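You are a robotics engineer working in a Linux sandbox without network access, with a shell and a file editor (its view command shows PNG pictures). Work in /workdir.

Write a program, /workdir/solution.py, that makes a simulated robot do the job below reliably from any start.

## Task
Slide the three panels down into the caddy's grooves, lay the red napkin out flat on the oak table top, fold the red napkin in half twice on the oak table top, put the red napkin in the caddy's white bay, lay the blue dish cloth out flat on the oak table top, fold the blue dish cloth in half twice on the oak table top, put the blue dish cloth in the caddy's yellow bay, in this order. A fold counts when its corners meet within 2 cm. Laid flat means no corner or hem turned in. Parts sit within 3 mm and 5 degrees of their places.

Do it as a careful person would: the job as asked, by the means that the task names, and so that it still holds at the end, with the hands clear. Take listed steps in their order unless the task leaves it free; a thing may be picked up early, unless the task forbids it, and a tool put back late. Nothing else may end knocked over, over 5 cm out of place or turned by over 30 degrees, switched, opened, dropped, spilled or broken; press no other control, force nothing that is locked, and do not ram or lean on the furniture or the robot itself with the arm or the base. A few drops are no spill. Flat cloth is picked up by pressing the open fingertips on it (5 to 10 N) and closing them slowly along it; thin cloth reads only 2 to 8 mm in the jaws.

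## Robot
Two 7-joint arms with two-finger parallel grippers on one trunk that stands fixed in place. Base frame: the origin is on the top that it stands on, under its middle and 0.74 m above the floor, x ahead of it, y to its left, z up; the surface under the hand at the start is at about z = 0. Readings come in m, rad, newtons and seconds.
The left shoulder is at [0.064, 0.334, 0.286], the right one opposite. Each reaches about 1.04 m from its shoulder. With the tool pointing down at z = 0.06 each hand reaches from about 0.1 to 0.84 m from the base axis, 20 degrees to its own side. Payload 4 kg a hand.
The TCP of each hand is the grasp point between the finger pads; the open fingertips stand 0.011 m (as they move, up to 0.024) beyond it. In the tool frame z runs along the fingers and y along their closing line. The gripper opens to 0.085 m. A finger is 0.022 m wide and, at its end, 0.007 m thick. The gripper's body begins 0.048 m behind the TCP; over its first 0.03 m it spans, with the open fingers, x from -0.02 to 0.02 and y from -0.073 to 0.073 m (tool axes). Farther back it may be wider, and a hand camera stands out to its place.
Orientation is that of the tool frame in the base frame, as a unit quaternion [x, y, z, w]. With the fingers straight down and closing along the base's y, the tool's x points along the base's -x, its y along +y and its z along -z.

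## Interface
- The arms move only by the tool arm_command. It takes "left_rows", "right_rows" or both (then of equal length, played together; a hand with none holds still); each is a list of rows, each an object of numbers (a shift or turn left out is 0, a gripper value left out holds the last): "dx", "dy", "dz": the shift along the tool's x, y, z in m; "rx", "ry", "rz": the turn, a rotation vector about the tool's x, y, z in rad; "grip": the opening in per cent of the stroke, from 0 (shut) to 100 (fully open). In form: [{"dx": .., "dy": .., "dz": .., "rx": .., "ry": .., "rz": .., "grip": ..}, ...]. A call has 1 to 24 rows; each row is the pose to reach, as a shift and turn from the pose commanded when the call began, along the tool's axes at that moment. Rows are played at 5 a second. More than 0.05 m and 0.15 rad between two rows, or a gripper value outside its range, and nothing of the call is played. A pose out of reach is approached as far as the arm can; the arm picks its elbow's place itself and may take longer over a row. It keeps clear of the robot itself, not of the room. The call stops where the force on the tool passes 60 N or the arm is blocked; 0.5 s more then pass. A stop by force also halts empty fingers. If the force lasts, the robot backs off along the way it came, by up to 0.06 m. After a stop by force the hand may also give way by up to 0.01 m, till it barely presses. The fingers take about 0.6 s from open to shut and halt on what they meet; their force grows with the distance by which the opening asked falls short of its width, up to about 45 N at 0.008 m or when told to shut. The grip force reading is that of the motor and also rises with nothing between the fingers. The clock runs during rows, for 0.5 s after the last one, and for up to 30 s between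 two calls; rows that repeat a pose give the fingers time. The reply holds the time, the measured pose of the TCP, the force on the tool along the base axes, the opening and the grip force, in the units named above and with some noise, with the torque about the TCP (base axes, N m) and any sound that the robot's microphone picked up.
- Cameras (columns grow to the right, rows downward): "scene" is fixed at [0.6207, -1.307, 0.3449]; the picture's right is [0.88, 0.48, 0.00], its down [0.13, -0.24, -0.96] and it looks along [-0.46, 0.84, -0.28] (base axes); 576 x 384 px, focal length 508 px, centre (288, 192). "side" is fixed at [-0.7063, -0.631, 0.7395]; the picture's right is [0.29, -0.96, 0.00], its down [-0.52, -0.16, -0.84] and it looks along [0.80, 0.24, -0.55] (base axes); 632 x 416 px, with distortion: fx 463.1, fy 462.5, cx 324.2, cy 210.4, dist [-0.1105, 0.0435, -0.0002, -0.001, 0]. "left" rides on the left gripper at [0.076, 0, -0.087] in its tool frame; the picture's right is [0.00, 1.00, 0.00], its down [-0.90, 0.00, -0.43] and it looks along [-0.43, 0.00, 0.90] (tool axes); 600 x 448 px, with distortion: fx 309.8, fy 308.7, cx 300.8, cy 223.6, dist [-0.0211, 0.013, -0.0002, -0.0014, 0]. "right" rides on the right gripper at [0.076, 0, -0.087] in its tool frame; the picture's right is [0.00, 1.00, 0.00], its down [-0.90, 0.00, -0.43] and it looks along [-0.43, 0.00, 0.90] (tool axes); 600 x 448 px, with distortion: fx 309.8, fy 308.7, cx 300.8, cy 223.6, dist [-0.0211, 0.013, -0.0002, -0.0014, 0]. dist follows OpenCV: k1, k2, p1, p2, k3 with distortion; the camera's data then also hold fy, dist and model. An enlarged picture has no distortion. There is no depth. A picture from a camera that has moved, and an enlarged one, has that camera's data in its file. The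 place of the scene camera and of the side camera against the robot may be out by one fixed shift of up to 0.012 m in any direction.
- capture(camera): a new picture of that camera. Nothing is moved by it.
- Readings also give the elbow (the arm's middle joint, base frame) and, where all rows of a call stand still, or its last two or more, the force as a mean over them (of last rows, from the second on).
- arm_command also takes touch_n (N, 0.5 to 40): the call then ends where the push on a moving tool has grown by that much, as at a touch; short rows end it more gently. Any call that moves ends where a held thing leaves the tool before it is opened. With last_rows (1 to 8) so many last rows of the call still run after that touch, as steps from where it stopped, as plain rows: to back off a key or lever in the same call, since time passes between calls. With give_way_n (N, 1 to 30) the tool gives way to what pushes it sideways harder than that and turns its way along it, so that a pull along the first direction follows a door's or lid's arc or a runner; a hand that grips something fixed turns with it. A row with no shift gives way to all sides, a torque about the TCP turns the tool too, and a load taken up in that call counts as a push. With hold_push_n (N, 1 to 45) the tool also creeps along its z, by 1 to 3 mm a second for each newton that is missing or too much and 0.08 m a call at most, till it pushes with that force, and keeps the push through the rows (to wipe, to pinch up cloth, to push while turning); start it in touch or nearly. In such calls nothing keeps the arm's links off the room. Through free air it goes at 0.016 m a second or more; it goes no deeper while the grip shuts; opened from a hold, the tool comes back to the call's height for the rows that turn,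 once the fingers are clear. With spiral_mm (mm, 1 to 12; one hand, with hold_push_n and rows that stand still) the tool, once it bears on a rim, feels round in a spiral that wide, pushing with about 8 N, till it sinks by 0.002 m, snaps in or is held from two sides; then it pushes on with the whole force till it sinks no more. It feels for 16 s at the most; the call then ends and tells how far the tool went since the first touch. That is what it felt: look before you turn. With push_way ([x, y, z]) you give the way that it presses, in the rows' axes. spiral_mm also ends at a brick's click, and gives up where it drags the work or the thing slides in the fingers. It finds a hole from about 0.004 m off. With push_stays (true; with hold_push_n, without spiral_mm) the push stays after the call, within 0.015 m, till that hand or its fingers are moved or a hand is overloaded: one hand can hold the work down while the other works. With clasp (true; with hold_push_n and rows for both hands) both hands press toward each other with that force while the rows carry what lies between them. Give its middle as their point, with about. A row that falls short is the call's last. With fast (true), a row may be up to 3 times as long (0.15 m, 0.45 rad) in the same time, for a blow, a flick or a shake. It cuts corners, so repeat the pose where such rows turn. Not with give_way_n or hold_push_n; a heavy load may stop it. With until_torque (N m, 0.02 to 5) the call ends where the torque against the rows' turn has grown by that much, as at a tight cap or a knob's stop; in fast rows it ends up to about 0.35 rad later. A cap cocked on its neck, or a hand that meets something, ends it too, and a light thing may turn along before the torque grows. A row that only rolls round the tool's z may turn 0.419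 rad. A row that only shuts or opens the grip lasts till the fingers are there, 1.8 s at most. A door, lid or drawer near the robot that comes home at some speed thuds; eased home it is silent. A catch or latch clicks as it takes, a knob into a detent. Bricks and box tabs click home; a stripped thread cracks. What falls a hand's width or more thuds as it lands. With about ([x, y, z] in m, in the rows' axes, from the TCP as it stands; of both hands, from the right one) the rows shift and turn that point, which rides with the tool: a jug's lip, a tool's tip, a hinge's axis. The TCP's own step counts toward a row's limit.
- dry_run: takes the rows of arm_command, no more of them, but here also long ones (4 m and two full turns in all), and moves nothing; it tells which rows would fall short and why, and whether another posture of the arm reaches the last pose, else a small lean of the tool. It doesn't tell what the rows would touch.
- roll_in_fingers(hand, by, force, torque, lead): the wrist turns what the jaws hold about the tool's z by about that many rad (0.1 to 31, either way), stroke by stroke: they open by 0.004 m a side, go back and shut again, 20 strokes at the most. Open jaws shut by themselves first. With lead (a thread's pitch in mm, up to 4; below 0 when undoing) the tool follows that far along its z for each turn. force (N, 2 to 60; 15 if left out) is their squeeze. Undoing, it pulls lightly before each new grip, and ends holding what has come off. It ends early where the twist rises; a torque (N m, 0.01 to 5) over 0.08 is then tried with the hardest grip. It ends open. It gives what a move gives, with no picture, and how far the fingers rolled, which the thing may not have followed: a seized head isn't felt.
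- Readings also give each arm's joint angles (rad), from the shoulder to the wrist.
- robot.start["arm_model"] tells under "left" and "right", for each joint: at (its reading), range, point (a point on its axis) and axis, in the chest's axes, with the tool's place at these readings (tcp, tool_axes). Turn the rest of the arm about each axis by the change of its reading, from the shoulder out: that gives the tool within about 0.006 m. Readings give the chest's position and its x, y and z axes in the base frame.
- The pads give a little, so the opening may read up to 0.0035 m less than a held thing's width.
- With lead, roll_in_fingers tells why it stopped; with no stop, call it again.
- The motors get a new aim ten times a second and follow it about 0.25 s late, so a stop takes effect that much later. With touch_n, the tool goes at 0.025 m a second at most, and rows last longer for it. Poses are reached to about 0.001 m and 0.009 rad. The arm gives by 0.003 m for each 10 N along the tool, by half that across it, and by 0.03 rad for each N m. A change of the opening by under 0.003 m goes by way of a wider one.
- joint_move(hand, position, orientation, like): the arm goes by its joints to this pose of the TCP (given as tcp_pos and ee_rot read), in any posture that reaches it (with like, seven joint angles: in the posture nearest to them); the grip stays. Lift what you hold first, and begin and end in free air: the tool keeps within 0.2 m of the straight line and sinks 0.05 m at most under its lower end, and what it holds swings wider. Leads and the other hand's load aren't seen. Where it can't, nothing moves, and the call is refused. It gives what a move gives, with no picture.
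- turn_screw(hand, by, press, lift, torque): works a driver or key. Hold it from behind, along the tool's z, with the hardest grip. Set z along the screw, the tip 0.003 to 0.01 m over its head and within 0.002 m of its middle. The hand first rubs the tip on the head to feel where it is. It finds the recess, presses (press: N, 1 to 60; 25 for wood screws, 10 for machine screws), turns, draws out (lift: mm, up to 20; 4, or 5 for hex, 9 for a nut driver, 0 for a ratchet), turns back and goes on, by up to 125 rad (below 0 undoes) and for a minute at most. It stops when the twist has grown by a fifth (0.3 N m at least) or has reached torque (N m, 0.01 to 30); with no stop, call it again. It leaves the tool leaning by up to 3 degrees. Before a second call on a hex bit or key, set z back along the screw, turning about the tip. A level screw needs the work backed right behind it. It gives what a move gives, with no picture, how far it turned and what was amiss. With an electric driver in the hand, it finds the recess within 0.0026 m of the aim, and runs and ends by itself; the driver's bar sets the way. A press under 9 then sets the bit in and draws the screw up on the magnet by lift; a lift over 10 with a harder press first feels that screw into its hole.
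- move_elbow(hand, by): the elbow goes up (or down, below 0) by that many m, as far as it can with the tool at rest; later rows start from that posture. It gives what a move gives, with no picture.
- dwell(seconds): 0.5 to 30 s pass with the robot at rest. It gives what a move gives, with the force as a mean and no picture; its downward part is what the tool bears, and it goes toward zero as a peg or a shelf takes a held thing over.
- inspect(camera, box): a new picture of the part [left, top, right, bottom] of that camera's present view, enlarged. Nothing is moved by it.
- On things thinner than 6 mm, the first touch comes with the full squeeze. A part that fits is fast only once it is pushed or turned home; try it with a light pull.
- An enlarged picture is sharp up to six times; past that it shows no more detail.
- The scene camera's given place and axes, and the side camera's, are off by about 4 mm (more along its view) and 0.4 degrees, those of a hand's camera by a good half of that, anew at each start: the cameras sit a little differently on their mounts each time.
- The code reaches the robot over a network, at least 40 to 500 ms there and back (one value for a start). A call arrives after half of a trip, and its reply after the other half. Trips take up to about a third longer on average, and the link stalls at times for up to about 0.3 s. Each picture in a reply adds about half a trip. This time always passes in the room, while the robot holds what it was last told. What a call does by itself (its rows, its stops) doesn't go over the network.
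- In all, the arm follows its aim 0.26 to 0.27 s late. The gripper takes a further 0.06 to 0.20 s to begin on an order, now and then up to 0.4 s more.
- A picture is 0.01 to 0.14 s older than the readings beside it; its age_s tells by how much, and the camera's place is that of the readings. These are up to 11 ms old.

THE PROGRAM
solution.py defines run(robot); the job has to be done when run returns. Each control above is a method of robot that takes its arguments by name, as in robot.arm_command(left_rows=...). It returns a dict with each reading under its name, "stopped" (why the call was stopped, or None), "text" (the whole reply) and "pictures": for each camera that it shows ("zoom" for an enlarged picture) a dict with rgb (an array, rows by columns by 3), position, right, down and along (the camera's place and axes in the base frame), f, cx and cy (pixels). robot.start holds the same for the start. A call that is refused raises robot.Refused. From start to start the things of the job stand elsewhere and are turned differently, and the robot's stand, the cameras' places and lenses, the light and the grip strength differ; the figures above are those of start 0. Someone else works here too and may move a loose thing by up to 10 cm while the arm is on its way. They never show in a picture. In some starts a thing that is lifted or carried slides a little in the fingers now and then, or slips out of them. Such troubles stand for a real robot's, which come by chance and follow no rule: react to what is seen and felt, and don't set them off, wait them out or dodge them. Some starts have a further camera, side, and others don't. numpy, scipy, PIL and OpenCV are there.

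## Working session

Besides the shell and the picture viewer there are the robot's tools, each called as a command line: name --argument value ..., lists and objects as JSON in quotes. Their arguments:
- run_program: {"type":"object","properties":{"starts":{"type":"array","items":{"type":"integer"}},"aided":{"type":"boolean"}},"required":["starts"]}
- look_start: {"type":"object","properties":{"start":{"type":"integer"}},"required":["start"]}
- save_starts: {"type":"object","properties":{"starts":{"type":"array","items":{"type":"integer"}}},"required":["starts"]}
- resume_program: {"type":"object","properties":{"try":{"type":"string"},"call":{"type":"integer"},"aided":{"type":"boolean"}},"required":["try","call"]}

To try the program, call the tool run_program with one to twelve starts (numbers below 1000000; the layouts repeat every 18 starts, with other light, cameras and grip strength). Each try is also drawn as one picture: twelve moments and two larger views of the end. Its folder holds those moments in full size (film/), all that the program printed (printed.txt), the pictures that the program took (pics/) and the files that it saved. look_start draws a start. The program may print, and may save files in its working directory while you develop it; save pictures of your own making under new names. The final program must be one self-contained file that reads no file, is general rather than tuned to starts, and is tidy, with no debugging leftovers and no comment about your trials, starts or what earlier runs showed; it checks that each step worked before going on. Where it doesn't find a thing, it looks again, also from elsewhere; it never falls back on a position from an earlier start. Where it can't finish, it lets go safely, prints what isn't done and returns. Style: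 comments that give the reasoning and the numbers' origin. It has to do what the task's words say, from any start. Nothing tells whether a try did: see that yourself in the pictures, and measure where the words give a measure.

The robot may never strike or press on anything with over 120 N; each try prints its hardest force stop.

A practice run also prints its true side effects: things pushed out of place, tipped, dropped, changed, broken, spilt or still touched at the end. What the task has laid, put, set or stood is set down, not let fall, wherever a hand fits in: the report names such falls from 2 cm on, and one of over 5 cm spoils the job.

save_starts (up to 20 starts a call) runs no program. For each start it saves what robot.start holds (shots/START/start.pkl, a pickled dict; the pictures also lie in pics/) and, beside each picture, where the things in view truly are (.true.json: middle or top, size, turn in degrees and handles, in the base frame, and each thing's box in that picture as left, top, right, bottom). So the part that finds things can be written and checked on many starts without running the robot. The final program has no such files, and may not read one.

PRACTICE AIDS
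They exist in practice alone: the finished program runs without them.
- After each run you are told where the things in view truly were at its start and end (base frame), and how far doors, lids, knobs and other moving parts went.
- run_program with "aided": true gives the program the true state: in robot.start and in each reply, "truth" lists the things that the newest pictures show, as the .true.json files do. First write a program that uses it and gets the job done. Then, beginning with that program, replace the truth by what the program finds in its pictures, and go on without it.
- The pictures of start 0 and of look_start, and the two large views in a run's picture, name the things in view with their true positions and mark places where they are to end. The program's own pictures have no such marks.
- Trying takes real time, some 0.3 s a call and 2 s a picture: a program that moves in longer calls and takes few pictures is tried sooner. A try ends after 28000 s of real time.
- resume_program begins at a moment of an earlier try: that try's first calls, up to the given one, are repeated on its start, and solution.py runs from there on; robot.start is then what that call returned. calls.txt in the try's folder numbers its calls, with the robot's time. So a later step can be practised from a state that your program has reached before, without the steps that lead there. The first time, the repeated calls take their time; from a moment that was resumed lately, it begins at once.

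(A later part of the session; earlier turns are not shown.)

```bash
cd /workdir; cat src/b_see.py src/d_cloth.py
```

```text
# ---------------------------------------------------------------------------------------------
# Pictures
# ---------------------------------------------------------------------------------------------

def project(picture, points):
    """Base-frame points to pixels, with (0, 0) at the middle of the first pixel."""
    rays = np.asarray(points, float) - picture['position']
    depth = np.maximum(rays @ picture['along'], 1e-3)
    x, y = rays @ picture['right'] / depth, rays @ picture['down'] / depth
    if picture.get('dist') is not None:
        k1, k2, p1, p2, k3 = picture['dist']
        r2 = np.minimum(x * x + y * y, 3.0)
        gain = 1 + r2 * (k1 + r2 * (k2 + r2 * k3))
        x, y = x * gain + 2 * p1 * x * y + p2 * (r2 + 2 * x * x), y * gain + p1 * (r2 + 2 * y * y) + 2 * p2 * x * y
    return np.stack([picture['cx'] + picture['f'] * x, picture['cy'] + picture.get('fy', picture['f']) * y], -1) - 0.5


def disc(radius):
    return cv2.getStructuringElement(cv2.MORPH_ELLIPSE, (2 * radius + 1, 2 * radius + 1))


def opened(mask, radius):
    return cv2.morphologyEx(mask.astype(np.uint8), cv2.MORPH_OPEN, disc(radius))


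class TopView:
    """A picture redrawn as a true-to-scale map of a level plane: up is +x, left is +y."""

    def __init__(self, picture, centre, half, z=0.002, scale=0.001):
        self.centre, self.scale, self.size = np.array(centre[:2], float), scale, int(2 * half / scale)
        rows, columns = np.mgrid[:self.size, :self.size]
        xy = self.place(np.stack([columns, rows], -1))
        uv = project(picture, np.dstack([xy, np.full(rows.shape, z)])).astype(np.float32)
        height, width = picture['rgb'].shape[:2]
        self.seen = (uv[..., 0] > 1) & (uv[..., 0] < width - 2) & (uv[..., 1] > 1) & (uv[..., 1] < height - 2)
        self.rgb = cv2.remap(picture['rgb'], uv[..., 0], uv[..., 1], cv2.INTER_LINEAR)

    def place(self, pixel):
        return self.centre - (np.asarray(pixel, float)[..., ::-1] - (self.size - 1) / 2) * self.scale

    def pixel(self, place):
        return ((self.centre - np.asarray(place)[..., :2]) / self.scale + (self.size - 1) / 2)[..., ::-1]

    def sample(self, image, place):
        uv = np.clip(np.round(self.pixel(place)).astype(int), 0, self.size - 1)
        return image[uv[..., 1], uv[..., 0]]


def tints(rgb, seen):
    """log(R/G), log(G/B) and brightness, each against the oak, which takes out light and colour cast."""
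    smooth = cv2.GaussianBlur(rgb.astype(np.float32), (0, 0), 0.8) + 4
    rg, gb, light = np.log(smooth[..., 0] / smooth[..., 1]), np.log(smooth[..., 1] / smooth[..., 2]), smooth.mean(2)
    oak = seen & (gb > 0.36) & (gb < 1.0) & (rg > 0.12) & (rg < 0.75)
    usual = [np.median(v[oak]) for v in (rg, gb, light)] if oak.sum() > 200 else [0.43, 0.6, 110]
    return rg - usual[0], gb - usual[1], light / usual[2]


class Tip:
    """A point of a cloth's outline. Quality, 0 to 1, tells how much it looks like a true corner."""

    def __init__(self, p, inward, quality):
        self.p, self.inward, self.quality = p, inward, quality


class Quad:
    """Four straight lines fitted to an outline, and how the outline departs from them."""

    def __init__(self, outline):
        box = cv2.boxPoints(cv2.minAreaRect((outline * 1000).astype(np.float32))).astype(float) / 1000
        box = box[np.argsort([heading(p - box.mean(0)) for p in box])]
        normals, offsets, self.bulge = [], [], 0.0
        for a, b in zip(box, np.roll(box, -1, 0)):
            u, length = unit(b - a), norm(b - a)
            along, depth = (outline - a) @ u, (outline - a) @ perp(u)
            side = (np.abs(along / length - 0.5) < 0.35) & (depth < 0.4 * min(norm(box[1] - box[0]), norm(box[2] - box[1])))
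            if side.sum() < 10:
                raise ValueError('not four-sided')
            along, depth = along[side], depth[side]
            weight = np.ones(len(along))
            for _ in range(8):      # reweighting lets a turned-in corner drop out of the fit
                slope, level = np.polyfit(along, depth, 1, w=weight)
                error = depth - level - slope * along
                weight = 1 / (1 + (error / 0.003) ** 2)
            self.bulge = max(self.bulge, np.abs(error[np.abs(along / length - 0.5) < 0.22]).max(initial=0))
            normals.append(perp(unit(u + slope * perp(u))))
            offsets.append(normals[-1] @ (a + level * perp(u)))
        self.corners = np.array([np.linalg.solve([normals[i - 1], normals[i]], [offsets[i - 1], offsets[i]]) for i in range(4)])
        self.inward = np.array([unit(normals[i - 1] + normals[i]) for i in range(4)])
        self.skew = max(abs(normals[i - 1] @ normals[i]) for i in range(4))
        # How far the cloth stops short of each corner, measured along the diagonal.
        self.missing = np.array([((outline - c) @ d).min() for c, d in zip(self.corners, self.inward)])
        self.edges = np.roll(self.corners, -1, 0) - self.corners
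        self.sides = np.linalg.norm(self.edges, axis=1)
        self.centre = self.corners.mean(0)

    def axis(self, way):
        """The quad's axis nearest to `way`, with its extent along and across that axis."""
        axes = [(self.edges[i] - self.edges[i + 2]) / 2 for i in range(2)]
        along, across = sorted(axes, key=lambda a: -abs(unit(a) @ way))
        return unit(along) * np.sign(along @ way), norm(along), norm(across)


class Cloth:
    """The red or the blue cloth, with its white stripes, as it lies in a top view. Area 0: not seen."""

    def __init__(self, view, colour):
        self.view, self.area = view, 0.0
        rg, gb, light = tints(view.rgb, view.seen)
        dyed = ((rg - gb > 0.45) & (rg > 0.15)) if colour == 'red' else ((gb < -0.65) & (rg < -0.4))
        dyed = opened(dyed & view.seen, 1)
        # White counts only within a stripe's width (18 mm) of the dye.
        near = cv2.dilate(opened(dyed, 2), disc(round(0.018 / view.scale))) > 0
        white = near & view.seen & (gb < -0.22) & (light > 0.45)
        both = cv2.morphologyEx((dyed | white).astype(np.uint8), cv2.MORPH_CLOSE, disc(1))
        both = cv2.morphologyEx(both, cv2.MORPH_OPEN, np.ones((2, 2), np.uint8), anchor=(0, 0)) | dyed
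        contours = cv2.findContours(both, cv2.RETR_EXTERNAL, cv2.CHAIN_APPROX_NONE)[0]
        contour = max(contours, key=cv2.contourArea, default=None)
        if contour is None or cv2.contourArea(contour) * view.scale ** 2 < 0.002:
            return
        self.mask = cv2.drawContours(np.zeros_like(both), [contour], -1, 1, -1)
        self.white = white & (dyed == 0) & (self.mask > 0)
        self.area = self.mask.sum() * view.scale ** 2
        self.depth = cv2.distanceTransform(self.mask, cv2.DIST_L2, 5) * view.scale
        self.cut_off = bool((np.pad(cv2.dilate(self.mask, disc(2)), 1, 'edge') > 0)[~np.pad(view.seen, 1)].any())
        self.points = view.place(np.argwhere(self.mask[::4, ::4])[:, ::-1] * 4)
        self.centre = self.points.mean(0)
        ring = view.place(np.vstack([contour[:, 0], contour[:1, 0]]))
        run = np.r_[0, np.cumsum(np.linalg.norm(np.diff(ring, axis=0), axis=1))]
        self.outline = np.stack([np.interp(np.arange(0, run[-1], 0.001), run, ring[:, k]) for k in range(2)], 1)
        if self.bends(8).sum() < 0:
            self.outline = self.outline[::-1]      # counter-clockwise, a point each millimetre

    def bends(self, reach):
        """The outline's turning angle at each point, between chords of `reach` millimetres."""
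        a, b = self.outline - np.roll(self.outline, reach, 0), np.roll(self.outline, -reach, 0) - self.outline
        return np.arctan2(a[:, 0] * b[:, 1] - a[:, 1] * b[:, 0], (a * b).sum(1))

    def creases(self):
        """0 to 1 for each pixel: the shading that a flap's edge, a pleat or a bunch leaves on the dye."""
        shade = np.log(cv2.GaussianBlur(self.view.rgb.max(2).astype(np.float32), (0, 0), 1.5) + 8)
        slope = np.hypot(cv2.Sobel(shade, cv2.CV_32F, 1, 0), cv2.Sobel(shade, cv2.CV_32F, 0, 1)) / 8
        plain = (self.depth > 0.005) & (cv2.dilate(self.white.astype(np.uint8), disc(5)) == 0)
        return np.clip((slope - 0.006) / 0.01, 0, 1) * plain

    def tips(self):
        """The outline's points. A true corner is a smooth right angle with the stripes along one side."""
        middle, wide = self.bends(22), self.bends(45)
        creases = self.view.sample(self.creases(), self.points)
        stripes = cv2.GaussianBlur(self.white.astype(np.float32), (0, 0), 3)
        slope = cv2.Sobel(stripes, cv2.CV_32F, 0, 1) + 1j * cv2.Sobel(stripes, cv2.CV_32F, 1, 0)
        slope = self.view.sample(slope * (self.depth > 0.008), self.points)
        count, taken, tips = len(wide), [], []
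        for i in np.argsort(-(middle + wide)):
            if middle[i] + wide[i] < 1.2 or any(abs(wrap(i - j, count)) < 45 for j in taken):
                continue
            p = self.outline[i]
            inward = unit(unit(self.outline[(i + 40) % count] - p) + unit(self.outline[i - 40] - p))
            distance = np.linalg.norm(self.points - p, axis=1)
            close = slope[distance < 0.11]
            # Fourth powers make both sides of a right angle alike: 1 if the stripes run along one of them.
            aligned = -np.real((close ** 4).sum() * np.exp(-4j * heading(inward))) / ((np.abs(close) ** 4).sum() + 1e-6)
            quality = np.exp(-((wide[i] - 1.5) / 0.6) ** 2 - creases[distance < 0.07].mean() / 0.15)
            taken.append(i)
            tips.append(Tip(p, inward, quality * (0.7 + 0.3 * aligned)))
        return tips

    def quad(self):
        """The fitted quad, or None if the cloth is nothing like a rectangle."""
        try:
            quad = Quad(self.outline)
        except (ValueError, np.linalg.LinAlgError):
            return None
        return quad if quad.skew < 0.35 and quad.bulge < 0.03 else None
# ---------------------------------------------------------------------------------------------
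# Cloth
# ---------------------------------------------------------------------------------------------

WORK = np.array([0.40, 0.0])     # the middle of the free oak that both hands reach
CLOTH = 0.275                    # a cloth's side
X, Y = np.array([1.0, 0.0]), np.array([0.0, 1.0])


def fingertips(xy, height, yaw, lean=UPRIGHT, gap=None):
    """The pose that puts the half-shut fingertips over xy, that high above the table."""
    pose = Pose(at(xy, height), yaw, lean, gap)
    return pose.but(p=pose.p - TIP * pose.R[:, 2])


def look_down(arms, hand, xy, height, yaw):
    """A picture from straight above xy. The upper part of the frame looks that way at 0.2 rad of lean."""
    pose = Pose(at(xy, height), yaw, 0.2 * direction(yaw), STROKE)
    pose = pose.but(p=pose.p - pose.R @ CAMERA)
    arms.travel({hand: pose, OTHER[hand]: PARKED[OTHER[hand]]})
    arms.move({hand: pose})      # one row at rest, so that picture and readings agree
    return arms.picture(hand, [122, 0, 478, 266])


class ClothJob:
    """Lays one cloth flat, folds it twice and puts it away."""

    def __init__(self, arms, colour):
        self.arms, self.colour = arms, colour
        self.let_go_at = []
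        self.dice = np.random.default_rng(0)

    def look(self, xy=WORK, name=''):
        far = abs(xy[1]) > 0.5
        hand = 'left' if xy[1] > 0.15 else 'right'
        picture = look_down(self.arms, hand, xy, 0.5 if far else 0.6, np.pi / 2 if far else np.pi)
        cloth = Cloth(TopView(picture, xy, 0.27), self.colour)
        cloth.name = keep(picture, name); draw(cloth)  #DEV
        return cloth

    def touch_down(self, poses):
        """From free air down to the table, gently for the last centimetre."""
        self.arms.move({h: [p.but(rise=0.025), p.but(rise=0.011)] for h, p in poses.items()})
        self.arms.move({h: p.but(rise=-0.012) for h, p in poses.items()}, step=0.004, touch_n=3)

    def pinch(self, poses, press=7):
        """Presses the open fingertips on the cloth and shuts them slowly. Returns the hands that hold."""
        self.touch_down(poses)
        rows = {h + '_rows': [{'grip': 100 * p.gap / STROKE * f} for f in (1, 1, 0.8, 0.6, 0.4, 0.2, 0)]
                for h, p in poses.items()}
        self.arms.call('arm_command', **rows, hold_push_n=press)
        state(self.arms, 'pinched')  #DEV
        return [h for h in poses if self.arms.width(h) > EMPTY]

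    def reach_and_pinch(self, poses, press=7):
        goals = {h: p.but(z=CRUISE) for h, p in poses.items()}
        if len(goals) == 1:
            other = OTHER[next(iter(goals))]
            goals[other] = PARKED[other].but(shift=(0, 0.1 * SIDE[other]) if other == 'left' else (0, -0.1))
        self.arms.travel(goals)
        return self.pinch(poses, press)

    def let_go(self, hands, gap=0.05):
        now = {h: self.arms.pose(h) for h in hands}
        self.arms.move({h: [p.but(gap=gap * f) for f in (0.33, 0.67, 1, 1)] + [p.but(z=max(p.p[2], CRUISE), gap=gap)]
                        for h, p in now.items()})

    def drag_out(self, cloth):
        """Lifts the cloth by its best corner and trails it across the work place, which shakes out the heap."""
        hand = 'left' if cloth.centre[1] > WORK[1] else 'right'
        options = []
        for tip in cloth.tips():
            spot = tip.p + 0.021 * tip.inward
            score = tip.quality + 8 * cloth.view.sample(cloth.depth, tip.p + 0.06 * tip.inward) + 0.1 * self.dice.random()
            options += [(score - 0.01 * abs(yaw - np.pi), spot, yaw, tip) for yaw in yaws_for(hand, spot, tip.inward)]
        if not options:
            raise Trouble('no corner within reach')
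        _, spot, yaw, tip = max(options, key=lambda option: option[0])
        draw(cloth, [(spot, tip.inward, 0.05)])  #DEV
        if not self.reach_and_pinch({hand: fingertips(spot, 0, yaw, gap=0.05)}):
            raise Trouble('the pinch missed')
        side = SIDE[hand]
        easy = np.clip(yaw, 0.4 * np.pi, 1.6 * np.pi)
        way = [Pose(at(spot, 0.1), yaw)]
        if cloth.centre[1] < -0.45:      # the whole diagonal, 0.39 m, must hang clear of the caddy
            way += [Pose([0.36, min(spot[1] + 0.08, -0.66), 0.33], easy), Pose([0.33, -0.64, 0.5], easy),
                    Pose([0.37, -0.22, 0.5], easy)]
        else:
            way += [Pose(at(WORK + side * 0.22 * Y, 0.45), easy)]
        self.arms.move({hand: way})
        self.arms.move({hand: [Pose(at(WORK + side * 0.2 * Y, 0.4), easy), Pose(at(WORK - side * 0.18 * Y, 0.032), easy)]}, step=0.035)
        self.let_go_at = [self.arms.pose(hand).p[:2]]
        self.let_go([hand])

    def corner_pairs(self, cloth, noise):
        """Pairs of tips, best first: a hem's length apart, with all the cloth to one side of them."""
        tips, pairs = cloth.tips(), []
        for tip in tips:
            # What the fingers just held is often still bunched; what hung free has opened.
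            held = any(norm(tip.p - p) < 0.06 for p in self.let_go_at)
            tip.score = 0.5 * tip.quality - 0.15 * held + noise * self.dice.random()
        for i, a in enumerate(tips):
            for b in tips[:i]:
                length = norm(a.p - b.p) / CLOTH
                aside = (cloth.points - a.p) @ perp(unit(a.p - b.p))
                astride = min((aside > 0.01).mean(), (aside < -0.01).mean())
                if 0.5 < length < 1.3:
                    pairs.append((min(length, 0.95) - 4 * max(0, length - 1.04) - 2.5 * astride + a.score + b.score, a, b))
        return [pair[1:] for pair in sorted(pairs, key=lambda pair: -pair[0])]

    @staticmethod
    def lifting_rows(grips, way):
        """Up from two pinches to where the cloth hangs free, turning the line between the hands to y."""
        middle, half = (grips['left'].p + grips['right'].p)[:2] / 2, (grips['left'].p - grips['right'].p)[:2] / 2
        turn = wrap(np.pi / 2 - heading(half))
        start, count = WORK - way * 0.18 * X, int(max(9, abs(turn) / 0.1 + 4))
        ways = {}
        for hand, grip in grips.items():
            ranges = np.array([yaw_range(hand, Pose(at(WORK + (x, 0.12 * SIDE[hand]), 0), 0)) for x in (-0.18, 0.18)])
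            yaw = np.clip(grip.yaw + turn, ranges[:, 0].max(), ranges[:, 1].min())
            ways[hand] = []
            for i in range(1, count + 1):
                done = max(0, (i - 3) / (count - 3))
                xy = middle + (start - middle) * i / count + SIDE[hand] * 0.96 * turned(half, turn * done)
                ways[hand].append(Pose(at(xy, TIP + 0.32 * min(1, i / 8)), grip.yaw + (yaw - grip.yaw) * done))
        twist = sum(abs(ways[hand][-1].yaw - grips[hand].yaw - turn) for hand in HANDS)
        return ways, abs(turn), twist

    def plan_lift(self, cloth, a, b):
        """The cheapest way to take two tips in two hands, or None."""
        plans = []
        body = np.sign((cloth.centre - a.p) @ perp(a.p - b.p))
        for tips, way in (((a, b), body), ((b, a), -body)):
            spots = [tip.p + 0.021 * tip.inward for tip in tips]
            for left in yaws_for('left', spots[0], tips[0].inward):
                for right in yaws_for('right', spots[1], tips[1].inward):
                    grips = {'left': fingertips(spots[0], 0, left, gap=0.05), 'right': fingertips(spots[1], 0, right, gap=0.05)}
                    ways, turn, twist = self.lifting_rows(grips, way)
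                    if turn > 2.1:
                        continue
                    stages = [grips, {h: grips[h].but(z=CRUISE) for h in HANDS}] + [{h: ways[h][i] for h in HANDS} for i in (3, 6, -1)]
                    room = min(map(clearance, stages))
                    if room > 0.015:
                        plans.append((0.5 * turn + 2 * twist + 20 * max(0, 0.05 - room), grips, ways, way))
        return min(plans, key=lambda plan: plan[0], default=None)

    def spread(self, cloth, noise=0.0):
        """Lifts the cloth by two corners, draws the hem taut and lays it down trailing. False if no pair will do."""
        plan = next(filter(None, (self.plan_lift(cloth, a, b) for a, b in self.corner_pairs(cloth, noise)[:4])), None)
        if plan is None:
            return False
        _, grips, ways, way = plan
        draw(cloth, [(g.p[:2], perp(direction(g.yaw)), 0.05) for g in grips.values()])  #DEV
        if len(self.reach_and_pinch(grips)) < 2:
            raise Trouble('a pinch missed')
        self.arms.move(ways, step=0.048)
        self.arms.move({h: ways[h][-1].but(xy=(ways[h][-1].p[0], WORK[1] + SIDE[h] * 0.19)) for h in HANDS}, step=0.004, touch_n=2)
        state(self.arms, 'taut')  #DEV
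        now = self.arms.poses()
        half = (now['left'].p[1] - now['right'].p[1]) / 2 - 0.003
        path = ((-0.18, 0.31), (0.11, 0.035), (0.13, 0.03))      # 45 degrees down, so the cloth rolls out without slack
        self.arms.move({h: [now[h].but(xy=WORK + (way * x, SIDE[h] * half), z=z) for x, z in path] for h in HANDS}, step=0.03)
        self.let_go_at = [self.arms.pose(h).p[:2] for h in HANDS]
        self.let_go(HANDS)
        return True

    def plan_fold(self, quad, way, target):
        """Both hands on the fold line, and their path. Returns (clearance, grips, lift, lay-down) or None."""
        u, length, breadth = quad.axis(way)
        half = breadth / 2 - 0.022
        plans = []
        for flip in (1, -1):
            grips, lifts, lays = {}, {}, {}
            for hand in HANDS:
                out, level = flip * SIDE[hand] * perp(u), flip * SIDE[hand] * perp(way)
                splay = 0.13 if half < 0.08 else 0.0       # close together, the wrists must lean apart
                spot = quad.centre + half * out
                yaws = [y for y in yaws_for(hand, spot, u, splay * out) if direction(y) @ out < 0]      # cameras outward
                if not yaws:
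                    break
                yaw = yaws[0] + wrap(heading(way) - heading(u))
                grips[hand] = fingertips(spot, 0, yaws[0], splay * out, 0.05)
                start, top = target - 0.13 * way + half * level, length / 2 + 0.025
                lifts[hand] = [fingertips(spot, top, yaws[0], splay * out), fingertips(start, top, yaw, splay * level)]
                lays[hand] = [fingertips(start + x * way, z, yaw, splay * level + lean * way)
                              for x, z, lean in ((0.01, top - 0.03, 0), (0.14, 0.019, 0.5), (0.17, 0.013, 0.5))]
            else:
                stages = [grips] + [{h: (lifts[h] + lays[h])[i] for h in HANDS} for i in range(5)]
                if all(reachable(h, stage[h]) for stage in stages for h in HANDS):
                    plans.append((min(map(clearance, stages)), grips, lifts, lays))
        return max((plan for plan in plans if plan[0] > 0.012), key=lambda plan: plan[0], default=None)

    def fold(self, cloth, way, target):
        """Lifts the cloth by its fold line, so that the halves hang even, and lays it down trailing."""
        plan = self.plan_fold(cloth.quad(), way, target)
        if plan is None:
            raise Trouble('the fold line is out of reach')
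        room, grips, lifts, lays = plan
        draw(cloth, [(g.p[:2], perp(direction(g.yaw)), 0.05) for g in grips.values()], 'room %.3f' % room)  #DEV
        if len(self.reach_and_pinch(grips, 8)) < 2:
            raise Trouble('a pinch missed')
        self.arms.move(lifts, step=0.03)
        peek(self.arms, (self.arms.pose('left').p + self.arms.pose('right').p) / 2 - [0, 0, 0.09], 0.16, 'zhang')  #DEV
        self.arms.move(lays, step=0.02)
        # Opened a little, the rear finger tips the pinched ridge forward on its way out.
        self.arms.move({h: [lays[h][-1].but(gap=0.013), lays[h][-1].but(gap=0.021), lays[h][-1].but(shift=0.035 * way, rise=0.03),
                            lays[h][-1].but(shift=0.035 * way, z=CRUISE, lean=lifts[h][-1].lean)] for h in HANDS}, step=0.02)
```

```bash
cd /workdir; cat dev/exp9.py dev/hooks.py dev/build.py dev/grid.py dev/t10.py dev/lib.py
```

```text
def safely(job, f, *args):
    try: return f(*args)
    except Trouble as t:
        say('TROUBLE', t)
        a = job.arms; held = [h for h in HANDS if EMPTY < a.width(h) < 0.02]
        if held:
            c = np.mean([a.pose(h).p for h in held], 0)
            a.move({h: a.pose(h).but(z=min(a.pose(h).p[2], 0.04), shift=(WORK - c[:2]) * (c[2] > 0.1) * [1.3, 0]) for h in held}); job.let_go(held)

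def local_missing(cl, q):
    out = []
    for i, c in enumerate(q.corners):
        N, O = [], []
        for e in (unit(q.edges[i]), -unit(q.edges[i - 1])):
            n = unit(q.inward[i] - (q.inward[i] @ e) * e); al, de = (cl.outline - c) @ e, (cl.outline - c) @ n
            m = (al > 0.03) & (al < 0.085) & (de < 0.03)
            if m.sum() < 10: return [0.05] * 4
            s, l = np.polyfit(al[m], de[m], 1); nn = unit(n - s * e); N.append(nn); O.append(nn @ (c + l * n))
        out.append(((cl.outline - np.linalg.solve(N, O)) @ q.inward[i]).min())
    return out

def report(cl, tag):
    q = cl.quad() if cl.area else None
    say('RESULT', tag, 'A%.0f' % (cl.area * 1e4), None if q is None else ' '.join('%.0f/%.0f' % (1000 * g, 1000 * l) for g, l in zip(q.missing, local_missing(cl, q))))

class Job(ClothJob):
    flip = False; rot = 0.0; rel = 'poa'; fp = None
    def pinch(self, poses, press=7):
        n = 5
        if self.fp: press, gap, n = self.fp; poses = {h: p.but(gap=gap) for h, p in poses.items()}
        self.touch_down(poses)
        rows = {h + '_rows': [{'grip': 100 * p.gap / STROKE * f} for f in [1] + list(np.linspace(1, 0, n + 1)) + [0]] for h, p in poses.items()}
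        self.arms.call('arm_command', **rows, hold_push_n=press); state(self.arms, 'pinched')
        return [h for h in poses if self.arms.width(h) > EMPTY]
    def lifting_rows(self, grips, way):
        middle, half = (grips['left'].p + grips['right'].p)[:2] / 2, (grips['left'].p - grips['right'].p)[:2] / 2
        turn = wrap(np.pi / 2 - heading(half)); drag = -way if self.flip else way
        start, count = WORK - drag * 0.18 * X, int(max(9, abs(turn) / 0.1 + 4)); ways = {}; twist = 0
        for hand, grip in grips.items():
            ranges = np.array([yaw_range(hand, Pose(at(WORK + (x, 0.12 * SIDE[hand]), 0), 0)) for x in (-0.18, 0.18)])
            want = grip.yaw + turn - self.flip * way * SIDE[hand] * self.rot
            yaw = np.clip(want, ranges[:, 0].max(), ranges[:, 1].min()); twist += abs(yaw - want); ways[hand] = []
            for i in range(1, count + 1):
                done = max(0, (i - 3) / (count - 3))
                xy = middle + (start - middle) * i / count + SIDE[hand] * 0.96 * turned(half, turn * done)
                ways[hand].append(Pose(at(xy, TIP + 0.32 * min(1, i / 8)), grip.yaw + (yaw - grip.yaw) * done))
        return ways, abs(turn), twist
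    def spread(self, cloth, noise=0.0):
        plan = next(filter(None, (self.plan_lift(cloth, a, b) for a, b in self.corner_pairs(cloth, noise)[:4])), None)
        if plan is None: return False
        _, grips, ways, way = plan; a = self.arms
        if self.flip: way = -way
        draw(cloth, [(g.p[:2], perp(direction(g.yaw)), g.gap) for g in grips.values()], 'flip%.0f' % np.degrees(self.rot) if self.flip else self.rel)
        if len(self.reach_and_pinch(grips)) < 2: raise Trouble('a pinch missed')
        a.move(ways, step=0.048)
        taut = a.move({h: ways[h][-1].but(xy=(ways[h][-1].p[0], WORK[1] + SIDE[h] * 0.17)) for h in HANDS}, step=0.004, touch_n=2)
        state(a, 'taut')
        if not taut: raise Trouble('slipped')
        now = a.poses(); half = (now['left'].p[1] - now['right'].p[1]) / 2 - 0.003
        F = lambda h, x, y, z, gap=None, lean=UPRIGHT: fingertips(WORK + (way * x, SIDE[h] * (half + y)), z, now[h].yaw, lean, gap)
        both = lambda f, **kw: a.move({h: f(h) for h in HANDS}, **kw)
        out = np.array([0.707, 0.707]); w = grips['left'].gap; back = 0.008
        both(lambda h: [F(h, -0.18, 0, 0.285), F(h, 0.075, 0, 0.025), F(h, 0.105, 0, 0.02)] + ([F(h, 0.1, -0.005, 0.008)] if self.rel == 'poa' else [F(h, 0.115, 0, 0.006)]), step=0.03)
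        self.let_go_at = [a.pose(h).p[:2] for h in HANDS]
        if self.rel == 'poa':
            both(lambda h: F(h, 0.098, -0.007, -0.012), step=0.004, touch_n=2); q = a.poses()
            S = lambda h, v, gap: q[h].but(shift=(way * v[0], SIDE[h] * v[1]), gap=gap)
            end = (w / 2 + 1.3 * back) * out + [0.012, 0.008]
            both(lambda h: [q[h]] + [S(h, out * w / 2 * i / 5, w * i / 5) for i in range(1, 6)] + [S(h, end, w)], step=0.01, hold_push_n=4)
            both(lambda h: a.pose(h).but(z=CRUISE))
        elif self.rel == 'plain': self.let_go(HANDS, 0.03)
        else:   # 'fwd': tip the loop outward while rising
            both(lambda h: [F(h, 0.115, 0, 0.006, 0.012), F(h, 0.115, 0, 0.006, 0.02), F(h, 0.135, 0.02, 0.025), F(h, 0.135, 0.02, 0.14)], step=0.02)
        return True
    def smooth(self, cloth, target, centre, force=2.5, tilt=0.0):
        a = self.arms; u = unit(target - centre); start = target - 0.105 * u; end = target + 0.015 * u; pin = start - 0.17 * u; plans = []
        for hand in HANDS:
            other = OTHER[hand]
            for back in {tilt, 0.0, 0.15, 0.3}:
                lean = -back * u
                for yaw in yaws_for(hand, start, u, lean):
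                    s, e = fingertips(start, 0, yaw, lean, 0), fingertips(end, 0, yaw, lean, 0)
                    if not reachable(hand, e): continue
                    for py, pl in [(y, l) for l in (UPRIGHT, -0.2 * u) for y in yaws_for(other, pin, u, l) + yaws_for(other, pin, perp(u), l)]:
                        p = fingertips(pin, 0, py, pl, gap=0); room = min(clearance({hand: x, other: p}) for x in (s, e))
                        if room > 0.015: plans.append((abs(back - tilt) + norm(pl) + 20 * max(0, 0.05 - room) + 0.03 * (abs(yaw - a.pose(hand).yaw) + abs(py - a.pose(other).yaw)), hand, s, e, p))
        if not plans: raise Trouble('no sweep plan')
        _, hand, s, e, p = min(plans, key=lambda x: x[0]); other = OTHER[hand]
        a.travel({hand: s.but(z=0.06), other: p.but(z=0.06)}); self.touch_down({hand: s, other: p})
        a.move({other: [a.pose(other)] * 3}, hold_push_n=9, push_stays=True)
        q = a.pose(hand); a.move({hand: [q, q, e.but(z=q.p[2])]}, step=0.012, hold_push_n=force); state(a, 'swept')
        a.move({h: a.pose(h).but(z=CRUISE) for h in HANDS}, step=0.045)

def run(robot):
    a = Arms(robot); k = start_id(robot); colour = 'red' if k % 4 != 3 else 'blue'; job = Job(a, colour)
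    WORK[0] = 0.41
    if colour == 'blue': WORK[1] = -0.04
    for i in range(4):
        cl = job.look(np.array([0.37, 0.25] if colour == 'red' else [0.35, -0.8]), 'first')
        if not cl.area: break
        safely(job, job.drag_out, cl)
        if job.let_go_at: break
    cl = job.look(WORK, 'it'); n = k
    for cycle in range(2):
        job.flip = False; job.rel = ('poa', 'plain')[cycle]; best = 0; stuck = 0
        for i in range(7):
            if cl.area > 0.064 and cl.quad() is not None and (i or not cycle): break
            stuck = stuck + 1 if cl.area < best + 0.004 else 0; best = max(best, cl.area)
            if stuck >= 2 or safely(job, job.spread, cl, 0.03 * i) is False: safely(job, job.drag_out, cl); stuck = best = 0
            cl = job.look(WORK, 'it')
        report(cl, 'before')
        job.flip = True; job.rot, job.rel = [(1.57, 'plain'), (0.0, 'plain'), (1.57, 'fwd'), (0.8, 'fwd')][n % 4]; n += 1
        safely(job, job.spread, cl); cl = job.look(WORK, 'flip'); report(cl, 'flip%.0f%s' % (np.degrees(job.rot), job.rel))
        for rnd in range(2):
            q = cl.quad()
            if q is None: break
            bad = [i for i in range(4) if q.missing[i] > 0.006]
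            if not bad: break
            if rnd == 0:
                for i in bad[:2]: peek(a, at(q.corners[i] + 0.025 * q.inward[i], 0.003), 0.05, 'zc', 'right')
            tilt = (0.0, -0.3)[(k // 4 + rnd) % 2]
            for i in bad: safely(job, job.smooth, cl, q.corners[i], q.centre, 2.5, tilt)
            cl = job.look(WORK, 'sw%d' % rnd); report(cl, 'sweep tilt%.1f' % tilt)
    if cl.quad() is None: return
    safely(job, job.fold, cl, -Y, WORK); cl = job.look(WORK, 'fold1')
    if cl.quad() is None: return
    job.fp = [(3, 0.05, 6), (3, 0.065, 16), (6, 0.05, 16)][k % 3]; say('FP', job.fp)
    safely(job, job.fold, cl, X, WORK); cl = job.look(WORK, 'fold2')

import time, pickle, traceback
LOG = open('log.txt', 'w'); DEV = dict(n=0, k=0, t0=time.time(), truth=None, clock=0)
def f3(v): return np.round(np.asarray(v, float), 3).tolist()
def say(*a): print('#%d t=%.0f' % (DEV['n'], DEV['clock']), *a, file=LOG, flush=True)
def dev_call(arms, control, r):
    DEV['n'] += 1; DEV['clock'] = arms.reading['clock']
    if r.get('truth'): DEV['truth'] = r['truth']
    extra = [l for l in r['text'].splitlines() if not l.startswith(('clock', 'left_', 'right_', 'chest', 'left joints', 'right joints', 'taken', 'truth')) and 'as much as was asked' not in l and 'of its own' not in l and 'stops so far' not in l]
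    if extra: say([e[:200] for e in extra])
def state(arms, txt=''):
    say(txt, 'real=%.0f' % (time.time() - DEV['t0']), ' | '.join('%s %s w%.4f F%s' % (h[0], f3(arms.pose(h).p), arms.width(h), np.round(arms.force(h), 1).tolist()) for h in HANDS))
def keep(pic, name, raw=True):
    DEV['k'] += 1
    if raw:
        q = dict(pic); q['rgb'] = cv2.imencode('.png', pic['rgb'])[1]; q['truth'] = DEV['truth']
        pickle.dump(q, open('p%03d_%s.pkl' % (DEV['k'], name), 'wb'))
    return 'x%03d_%s.jpg' % (DEV['k'], name)
def show(pic, name, raw=False):
    cv2.imwrite(keep(pic, name, raw), pic['rgb'][:, :, ::-1])
def draw(cl, marks=(), txt=''):
    im = cl.view.rgb.copy(); px = lambda p: tuple(np.round(cl.view.pixel(p)).astype(int).tolist())
    if cl.area:
        for t in cl.tips(): cv2.putText(im, '%.1f' % t.quality, px(t.p - 0.012 * t.inward), 0, 0.4, (0, 255, 0), 1)
        q = cl.quad()
        if q is not None:
            for c, m in zip(q.corners, q.missing):
                cv2.circle(im, px(c), 2, (255, 255, 0), -1); cv2.putText(im, '%.0f' % (1000 * m), px(c + 0.03 * unit(cl.centre - c)), 0, 0.5, (255, 255, 0), 1)
            txt = ' '.join('%.0f' % (1000 * s) for s in q.sides) + ' b%.0f ' % (1000 * q.bulge) + txt
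        for p, d, w in marks:
            for sgn in (1, -1):
                f = p + sgn * d * w / 2
                cv2.line(im, px(f - 0.011 * perp(d)), px(f + 0.011 * perp(d)), (0, 255, 255), 2)
    cv2.putText(im, 'A%.0f %s' % (cl.area * 1e4, txt), (5, im.shape[0] - 10), 0, 0.7, (255, 255, 255), 2)
    cv2.imwrite(cl.name, im[:, :, ::-1])
def start_id(robot):
    T = [(0.3864, -0.5839), (0.3881, -0.4924), (0.4156, -0.6272), (0.4261, -0.46), (0.4894, -0.5042), (0.4327, -0.4873), (0.4948, -0.5669), (0.4672, -0.5176), (0.4114, -0.6301), (0.4568, -0.5859), (0.4342, -0.589), (0.4111, -0.4734), (0.4644, -0.5921), (0.4607, -0.6277), (0.4963, -0.5318), (0.4828, -0.577), (0.3738, -0.4907), (0.4478, -0.5532)]
    return int(np.argmin(np.linalg.norm(np.array(T) - robot.start['right_tcp_pos'][:2], axis=1)))
def peek(arms, P3, half, name, cam='scene'):
    pic = arms.robot.start['pictures'].get(cam)
    if cam in HANDS:
        p, R = arms.frame(cam)
        pic = dict(position=p + R @ CAMERA, right=R @ [0, 1, 0], down=R @ [-0.903, 0, -0.43], along=R @ [-0.43, 0, 0.903], f=309.8, cx=300.8, cy=223.6, rgb=np.zeros((448, 600)))
    u, v = project(pic, P3); r = pic['f'] * half / norm(np.asarray(P3) - pic['position']); H, Wd = pic['rgb'].shape[:2]
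    box = [np.clip(u - r, 0, Wd - 20), np.clip(v - 0.75 * r, 0, H - 20), np.clip(u + r, 20, Wd), np.clip(v + 0.75 * r, 20, H)]
    z = arms.picture(cam, box)
    if cam in HANDS: z = dict(rgb=z['rgb'][::-1, ::-1])
    show(z, name)
"""build.py [exp.py | final | dev] : writes solution.py"""
import sys, glob, re
mode = sys.argv[1] if len(sys.argv) > 1 else 'dev'
src = '\n\n'.join(open(f).read().rstrip('\n') + '\n' for f in sorted(glob.glob('/workdir/src/*.py')))
if mode == 'final':
    src = ''.join(l for l in src.splitlines(True) if '#DEV' not in l)
else:
    src += open('/workdir/dev/hooks.py').read()
    if mode != 'dev': src += open(mode).read()
    src += '''
_run = run
def run(robot):
    try: _run(robot)
    except Exception: say(traceback.format_exc()); print('EXC', traceback.format_exc().splitlines()[-1])
    say('END real=%.0f' % (time.time() - DEV['t0']))
'''
out = sys.argv[2] if len(sys.argv) > 2 else '/workdir/solution.py'
open(out, 'w').write(src); compile(src, 'solution', 'exec')
print(len(src.splitlines()), 'lines')
"""grid.py out size run glob starts... : one row per start"""
import sys,glob,cv2,numpy as np,os
out,sz,run,pat=sys.argv[1],int(sys.argv[2]),sys.argv[3],sys.argv[4]
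rows=[]
for s in sys.argv[5:]:
    fs=sorted(f for p in pat.split(',') for f in glob.glob(f'/workdir/runs/{run}_start{s}/{p}'))
    r=[]
    for f in fs:
        im=cv2.imread(f); im=cv2.resize(im,(int(sz*im.shape[1]/im.shape[0]),sz),interpolation=cv2.INTER_AREA)
        cv2.putText(im,s+':'+os.path.basename(f)[1:-4],(2,12),0,0.42,(0,255,255),1); r.append(im)
    if r: rows.append(np.hstack(r))
w=max(r.shape[1] for r in rows)
cv2.imwrite(out,np.vstack([np.pad(r,((0,0),(0,w-r.shape[1]),(0,0))) for r in rows]),[cv2.IMWRITE_JPEG_QUALITY,90])
import glob, cv2, numpy as np, os, sys
exec(open('/workdir/dev/lib.py').read())
rows = []
for r in sys.argv[1:]:
    ims = []
    for f in sorted(glob.glob('/workdir/runs/%s/p*.pkl' % r)):
        p = load(f); v = TopView(p, p['position'], 0.22); c = max((Cloth(v, k) for k in ('red', 'blue')), key=lambda c: c.area)
        if c.area < 0.064 and 'fold1' not in f: continue
        im = TopView(p, c.centre, 0.16, scale=0.00105).rgb[:, :, ::-1].copy()
        im = (255 * (im / 255.) ** 0.75).astype(np.uint8)
        cv2.putText(im, f[14:-4].replace('_start', ' '), (2, 12), 0, 0.45, (0, 255, 255), 1); ims.append(im)
    rows.append(np.hstack(ims[-6:]))
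tile(rows, 1)
import glob, pickle, os, sys
src = '\n\n'.join(open(f).read() for f in sorted(glob.glob('/workdir/src/*.py')))
exec(compile(src, 'src', 'exec'))
_cwd = os.getcwd(); os.chdir('/tmp'); exec(open('/workdir/dev/hooks.py').read()); os.chdir(_cwd)
def load(f):
    p = pickle.load(open(f, 'rb'))
    if p['rgb'].ndim < 3: p['rgb'] = cv2.imdecode(p['rgb'], 1)
    return p
def tile(ims, cols, out='/workdir/dev/v/a.jpg', size=None):
    if size: ims = [cv2.resize(i, (size, int(size * i.shape[0] / i.shape[1])), interpolation=cv2.INTER_AREA) for i in ims]
    h, w = max(i.shape[0] for i in ims), max(i.shape[1] for i in ims)
    ims = [np.pad(i, ((0, h - i.shape[0]), (0, w - i.shape[1]), (0, 0))) for i in ims]
    while len(ims) % cols: ims.append(np.zeros_like(ims[0]))
    cv2.imwrite(out, np.vstack([np.hstack(ims[i:i + cols]) for i in range(0, len(ims), cols)]), [cv2.IMWRITE_JPEG_QUALITY, 90])
```

```bash
cd /workdir/runs; for d in 011_start*; do echo "== $d"; grep -E "RESULT|TROUBLE|FP" $d/log.txt | cut -c1-170; done
```

```text
== 011_start0
#27 t=74 RESULT before A716 1/1 32/3 7/7 -1/3
#38 t=116 RESULT flip90plain A717 34/8 15/11 19/18 9/6
#70 t=192 RESULT sweep tilt0.0 A263 None
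#94 t=266 RESULT before A727 11/9 2/1 18/22 10/5
#105 t=298 RESULT flip0plain A586 2/2 13/10 8/4 -1/2
#123 t=333 RESULT sweep tilt0.0 A528 9/2 -5/-1 -10/3 0/-1
#132 t=350 RESULT sweep tilt-0.3 A461 None
== 011_start1
#42 t=120 RESULT before A752 21/13 7/6 15/10 1/1
#53 t=155 RESULT flip0plain A624 0/1 6/3 19/10 2/-1
#63 t=174 RESULT sweep tilt0.0 A520 None
#74 t=209 RESULT before A728 12/12 7/6 19/10 5/4
#86 t=249 RESULT flip90fwd A730 7/6 32/4 7/5 14/11
#117 t=316 RESULT sweep tilt0.0 A691 -0/-2 6/6 -7/-2 -12/5
== 011_start10
#42 t=116 RESULT before A728 4/-0 21/12 5/6 18/19
#53 t=150 RESULT flip90fwd A724 16/12 -1/1 17/6 7/5
#76 t=193 RESULT sweep tilt0.0 A380 None
#99 t=266 RESULT before A713 3/1 17/-0 -2/-1 26/-0
#103 t=282 TROUBLE a pinch missed
#109 t=293 RESULT flip46fwd A702 6/3 31/-2 1/-2 20/5
#126 t=323 RESULT sweep tilt0.0 A363 None
== 011_start12
#41 t=110 RESULT before A717 24/15 2/-2 16/14 -1/0
#52 t=152 RESULT flip90plain A689 5/3 22/17 3/3 21/-3
#66 t=179 TROUBLE a hand fell short
#69 t=184 RESULT sweep tilt-0.3 A240 None
#93 t=260 RESULT before A668 17/4 26/1 7/7 16/2
#104 t=301 RESULT flip0plain A588 -6/-8 24/4 7/4 -1/-1
#121 t=331 RESULT sweep tilt-0.3 A477 None
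== 011_start2
#42 t=114 RESULT before A723 20/12 1/-1 29/1 2/3
#54 t=154 RESULT flip90fwd A716 37/7 5/7 27/12 8/6
#63 t=171 TROUBLE a hand fell short
#73 t=191 RESULT sweep tilt0.0 A536 None
#96 t=262 RESULT before A703 25/5 8/5 30/-2 1/-2
#108 t=302 RESULT flip46fwd A680 24/5 5/4 37/-1 0/1
#125 t=333 RESULT sweep tilt0.0 A162 None
== 011_start3
#34 t=93 TROUBLE a pinch missed
#53 t=139 RESULT before A752 1/-0 6/4 22/20 8/6
#65 t=177 RESULT flip46fwd A757 4/3 14/13 -0/1 23/21
#84 t=216 RESULT sweep tilt0.0 A217 None
#119 t=326 RESULT before A710 4/7 27/2 4/5 26/16
#124 t=349 TROUBLE a hand fell short
#129 t=359 RESULT flip90plain A351 None
== 011_start4
#40 t=108 RESULT before A721 8/4 12/9 -0/1 25/13
#52 t=145 RESULT flip90plain A733 27/18 7/5 22/18 6/7
#61 t=161 TROUBLE stopped in row 7 (left hand): the arm was blocked; the commanded pose is now the measured one
#76 t=191 RESULT sweep tilt-0.3 A381 None
#98 t=256 RESULT before A704 11/9 29/-2 12/-1 20/13
#110 t=292 RESULT flip0plain A550 27/3 -7/-10 1/-13 13/5
#127 t=320 RESULT sweep tilt-0.3 A517 -3/-1 12/17 -2/-2 0/2
#136 t=337 RESULT sweep tilt0.0 A549 -8/-3 0/-3 -4/-1 6/6
#136 t=337 TROUBLE the fold line is out of reach
#139 t=339 FP (3, 0.065, 16)
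== 011_start5
#38 t=103 TROUBLE stopped in row 4 (left hand): the force on the tool passed its limit at 60 N (the readings are from after the stop); the commanded pose is now the measu
== 011_start6
#40 t=116 RESULT before A702 22/0 9/5 26/20 -0/0
#51 t=153 RESULT flip90fwd A630 13/4 57/-3 -1/1 26/19
#71 t=199 TROUBLE a hand fell short
#74 t=203 RESULT sweep tilt-0.3 A348 None
#96 t=271 RESULT before A724 9/2 13/5 10/9 20/22
#108 t=312 RESULT flip46fwd A651 3/1 19/21 7/7 0/10
#126 t=349 RESULT sweep tilt-0.3 A213 None
== 011_start7
#42 t=116 RESULT before A774 10/3 10/12 4/2 13/14
#53 t=147 RESULT flip46fwd A663 0/4 9/1 11/9 5/1
#70 t=177 RESULT sweep tilt-0.3 A600 1/4 -4/6 14/11 -11/5
#79 t=194 RESULT sweep tilt0.0 A420 None
#90 t=228 RESULT before A759 17/18 6/5 22/4 2/3
#102 t=267 RESULT flip90plain A732 6/4 44/-0 1/-3 22/7
#125 t=313 RESULT sweep tilt-0.3 A334 None
== 011_start8
#29 t=80 RESULT before A648 -0/5 21/5 1/2 24/23
#40 t=115 RESULT flip90plain A684 23/-4 2/-1 17/19 6/6
#49 t=132 TROUBLE a hand fell short
#59 t=152 RESULT sweep tilt0.0 A350 None
#92 t=251 RESULT before A700 21/12 15/9 2/0 34/4
#103 t=283 RESULT flip0plain A612 -2/-4 13/6 19/8 -4/-7
#122 t=324 RESULT sweep tilt0.0 A535 -9/5 -10/-4 17/18 -9/-2
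#133 t=350 RESULT sweep tilt-0.3 A315 None
== 011_start9
#42 t=114 RESULT before A736 34/7 -1/1 4/3 3/2
#53 t=145 RESULT flip0plain A618 1/-1 19/14 4/2 -1/0
#63 t=162 RESULT sweep tilt0.0 A560 -8/-1 14/20 -0/1 -13/-4
#72 t=178 RESULT sweep tilt-0.3 A563 -5/2 25/8 -4/-1 -3/11
#83 t=211 RESULT before A724 8/7 32/4 7/6 7/11
#94 t=245 RESULT flip90fwd A698 21/8 19/8 4/3 9/6
#103 t=260 TROUBLE stopped in row 7 (left hand): the arm was blocked; the commanded pose is now the measured one
#112 t=276 RESULT sweep tilt0.0 A228 2/2 39/3 13/5 -4/-2
#127 t=305 RESULT sweep tilt-0.3 A309 -4/23 -5/-1 1/4 3/8
#140 t=351 FP (3, 0.05, 6)
#140 t=351 TROUBLE the fold line is out of reach
```

```bash
cd /workdir; python3 dev/grid.py dev/v/a.jpg 260 011 'x*flip.jpg,x*sw0.jpg,x*sw1.jpg' 0 1 3 7 9 10
```

```text
(no output)
```

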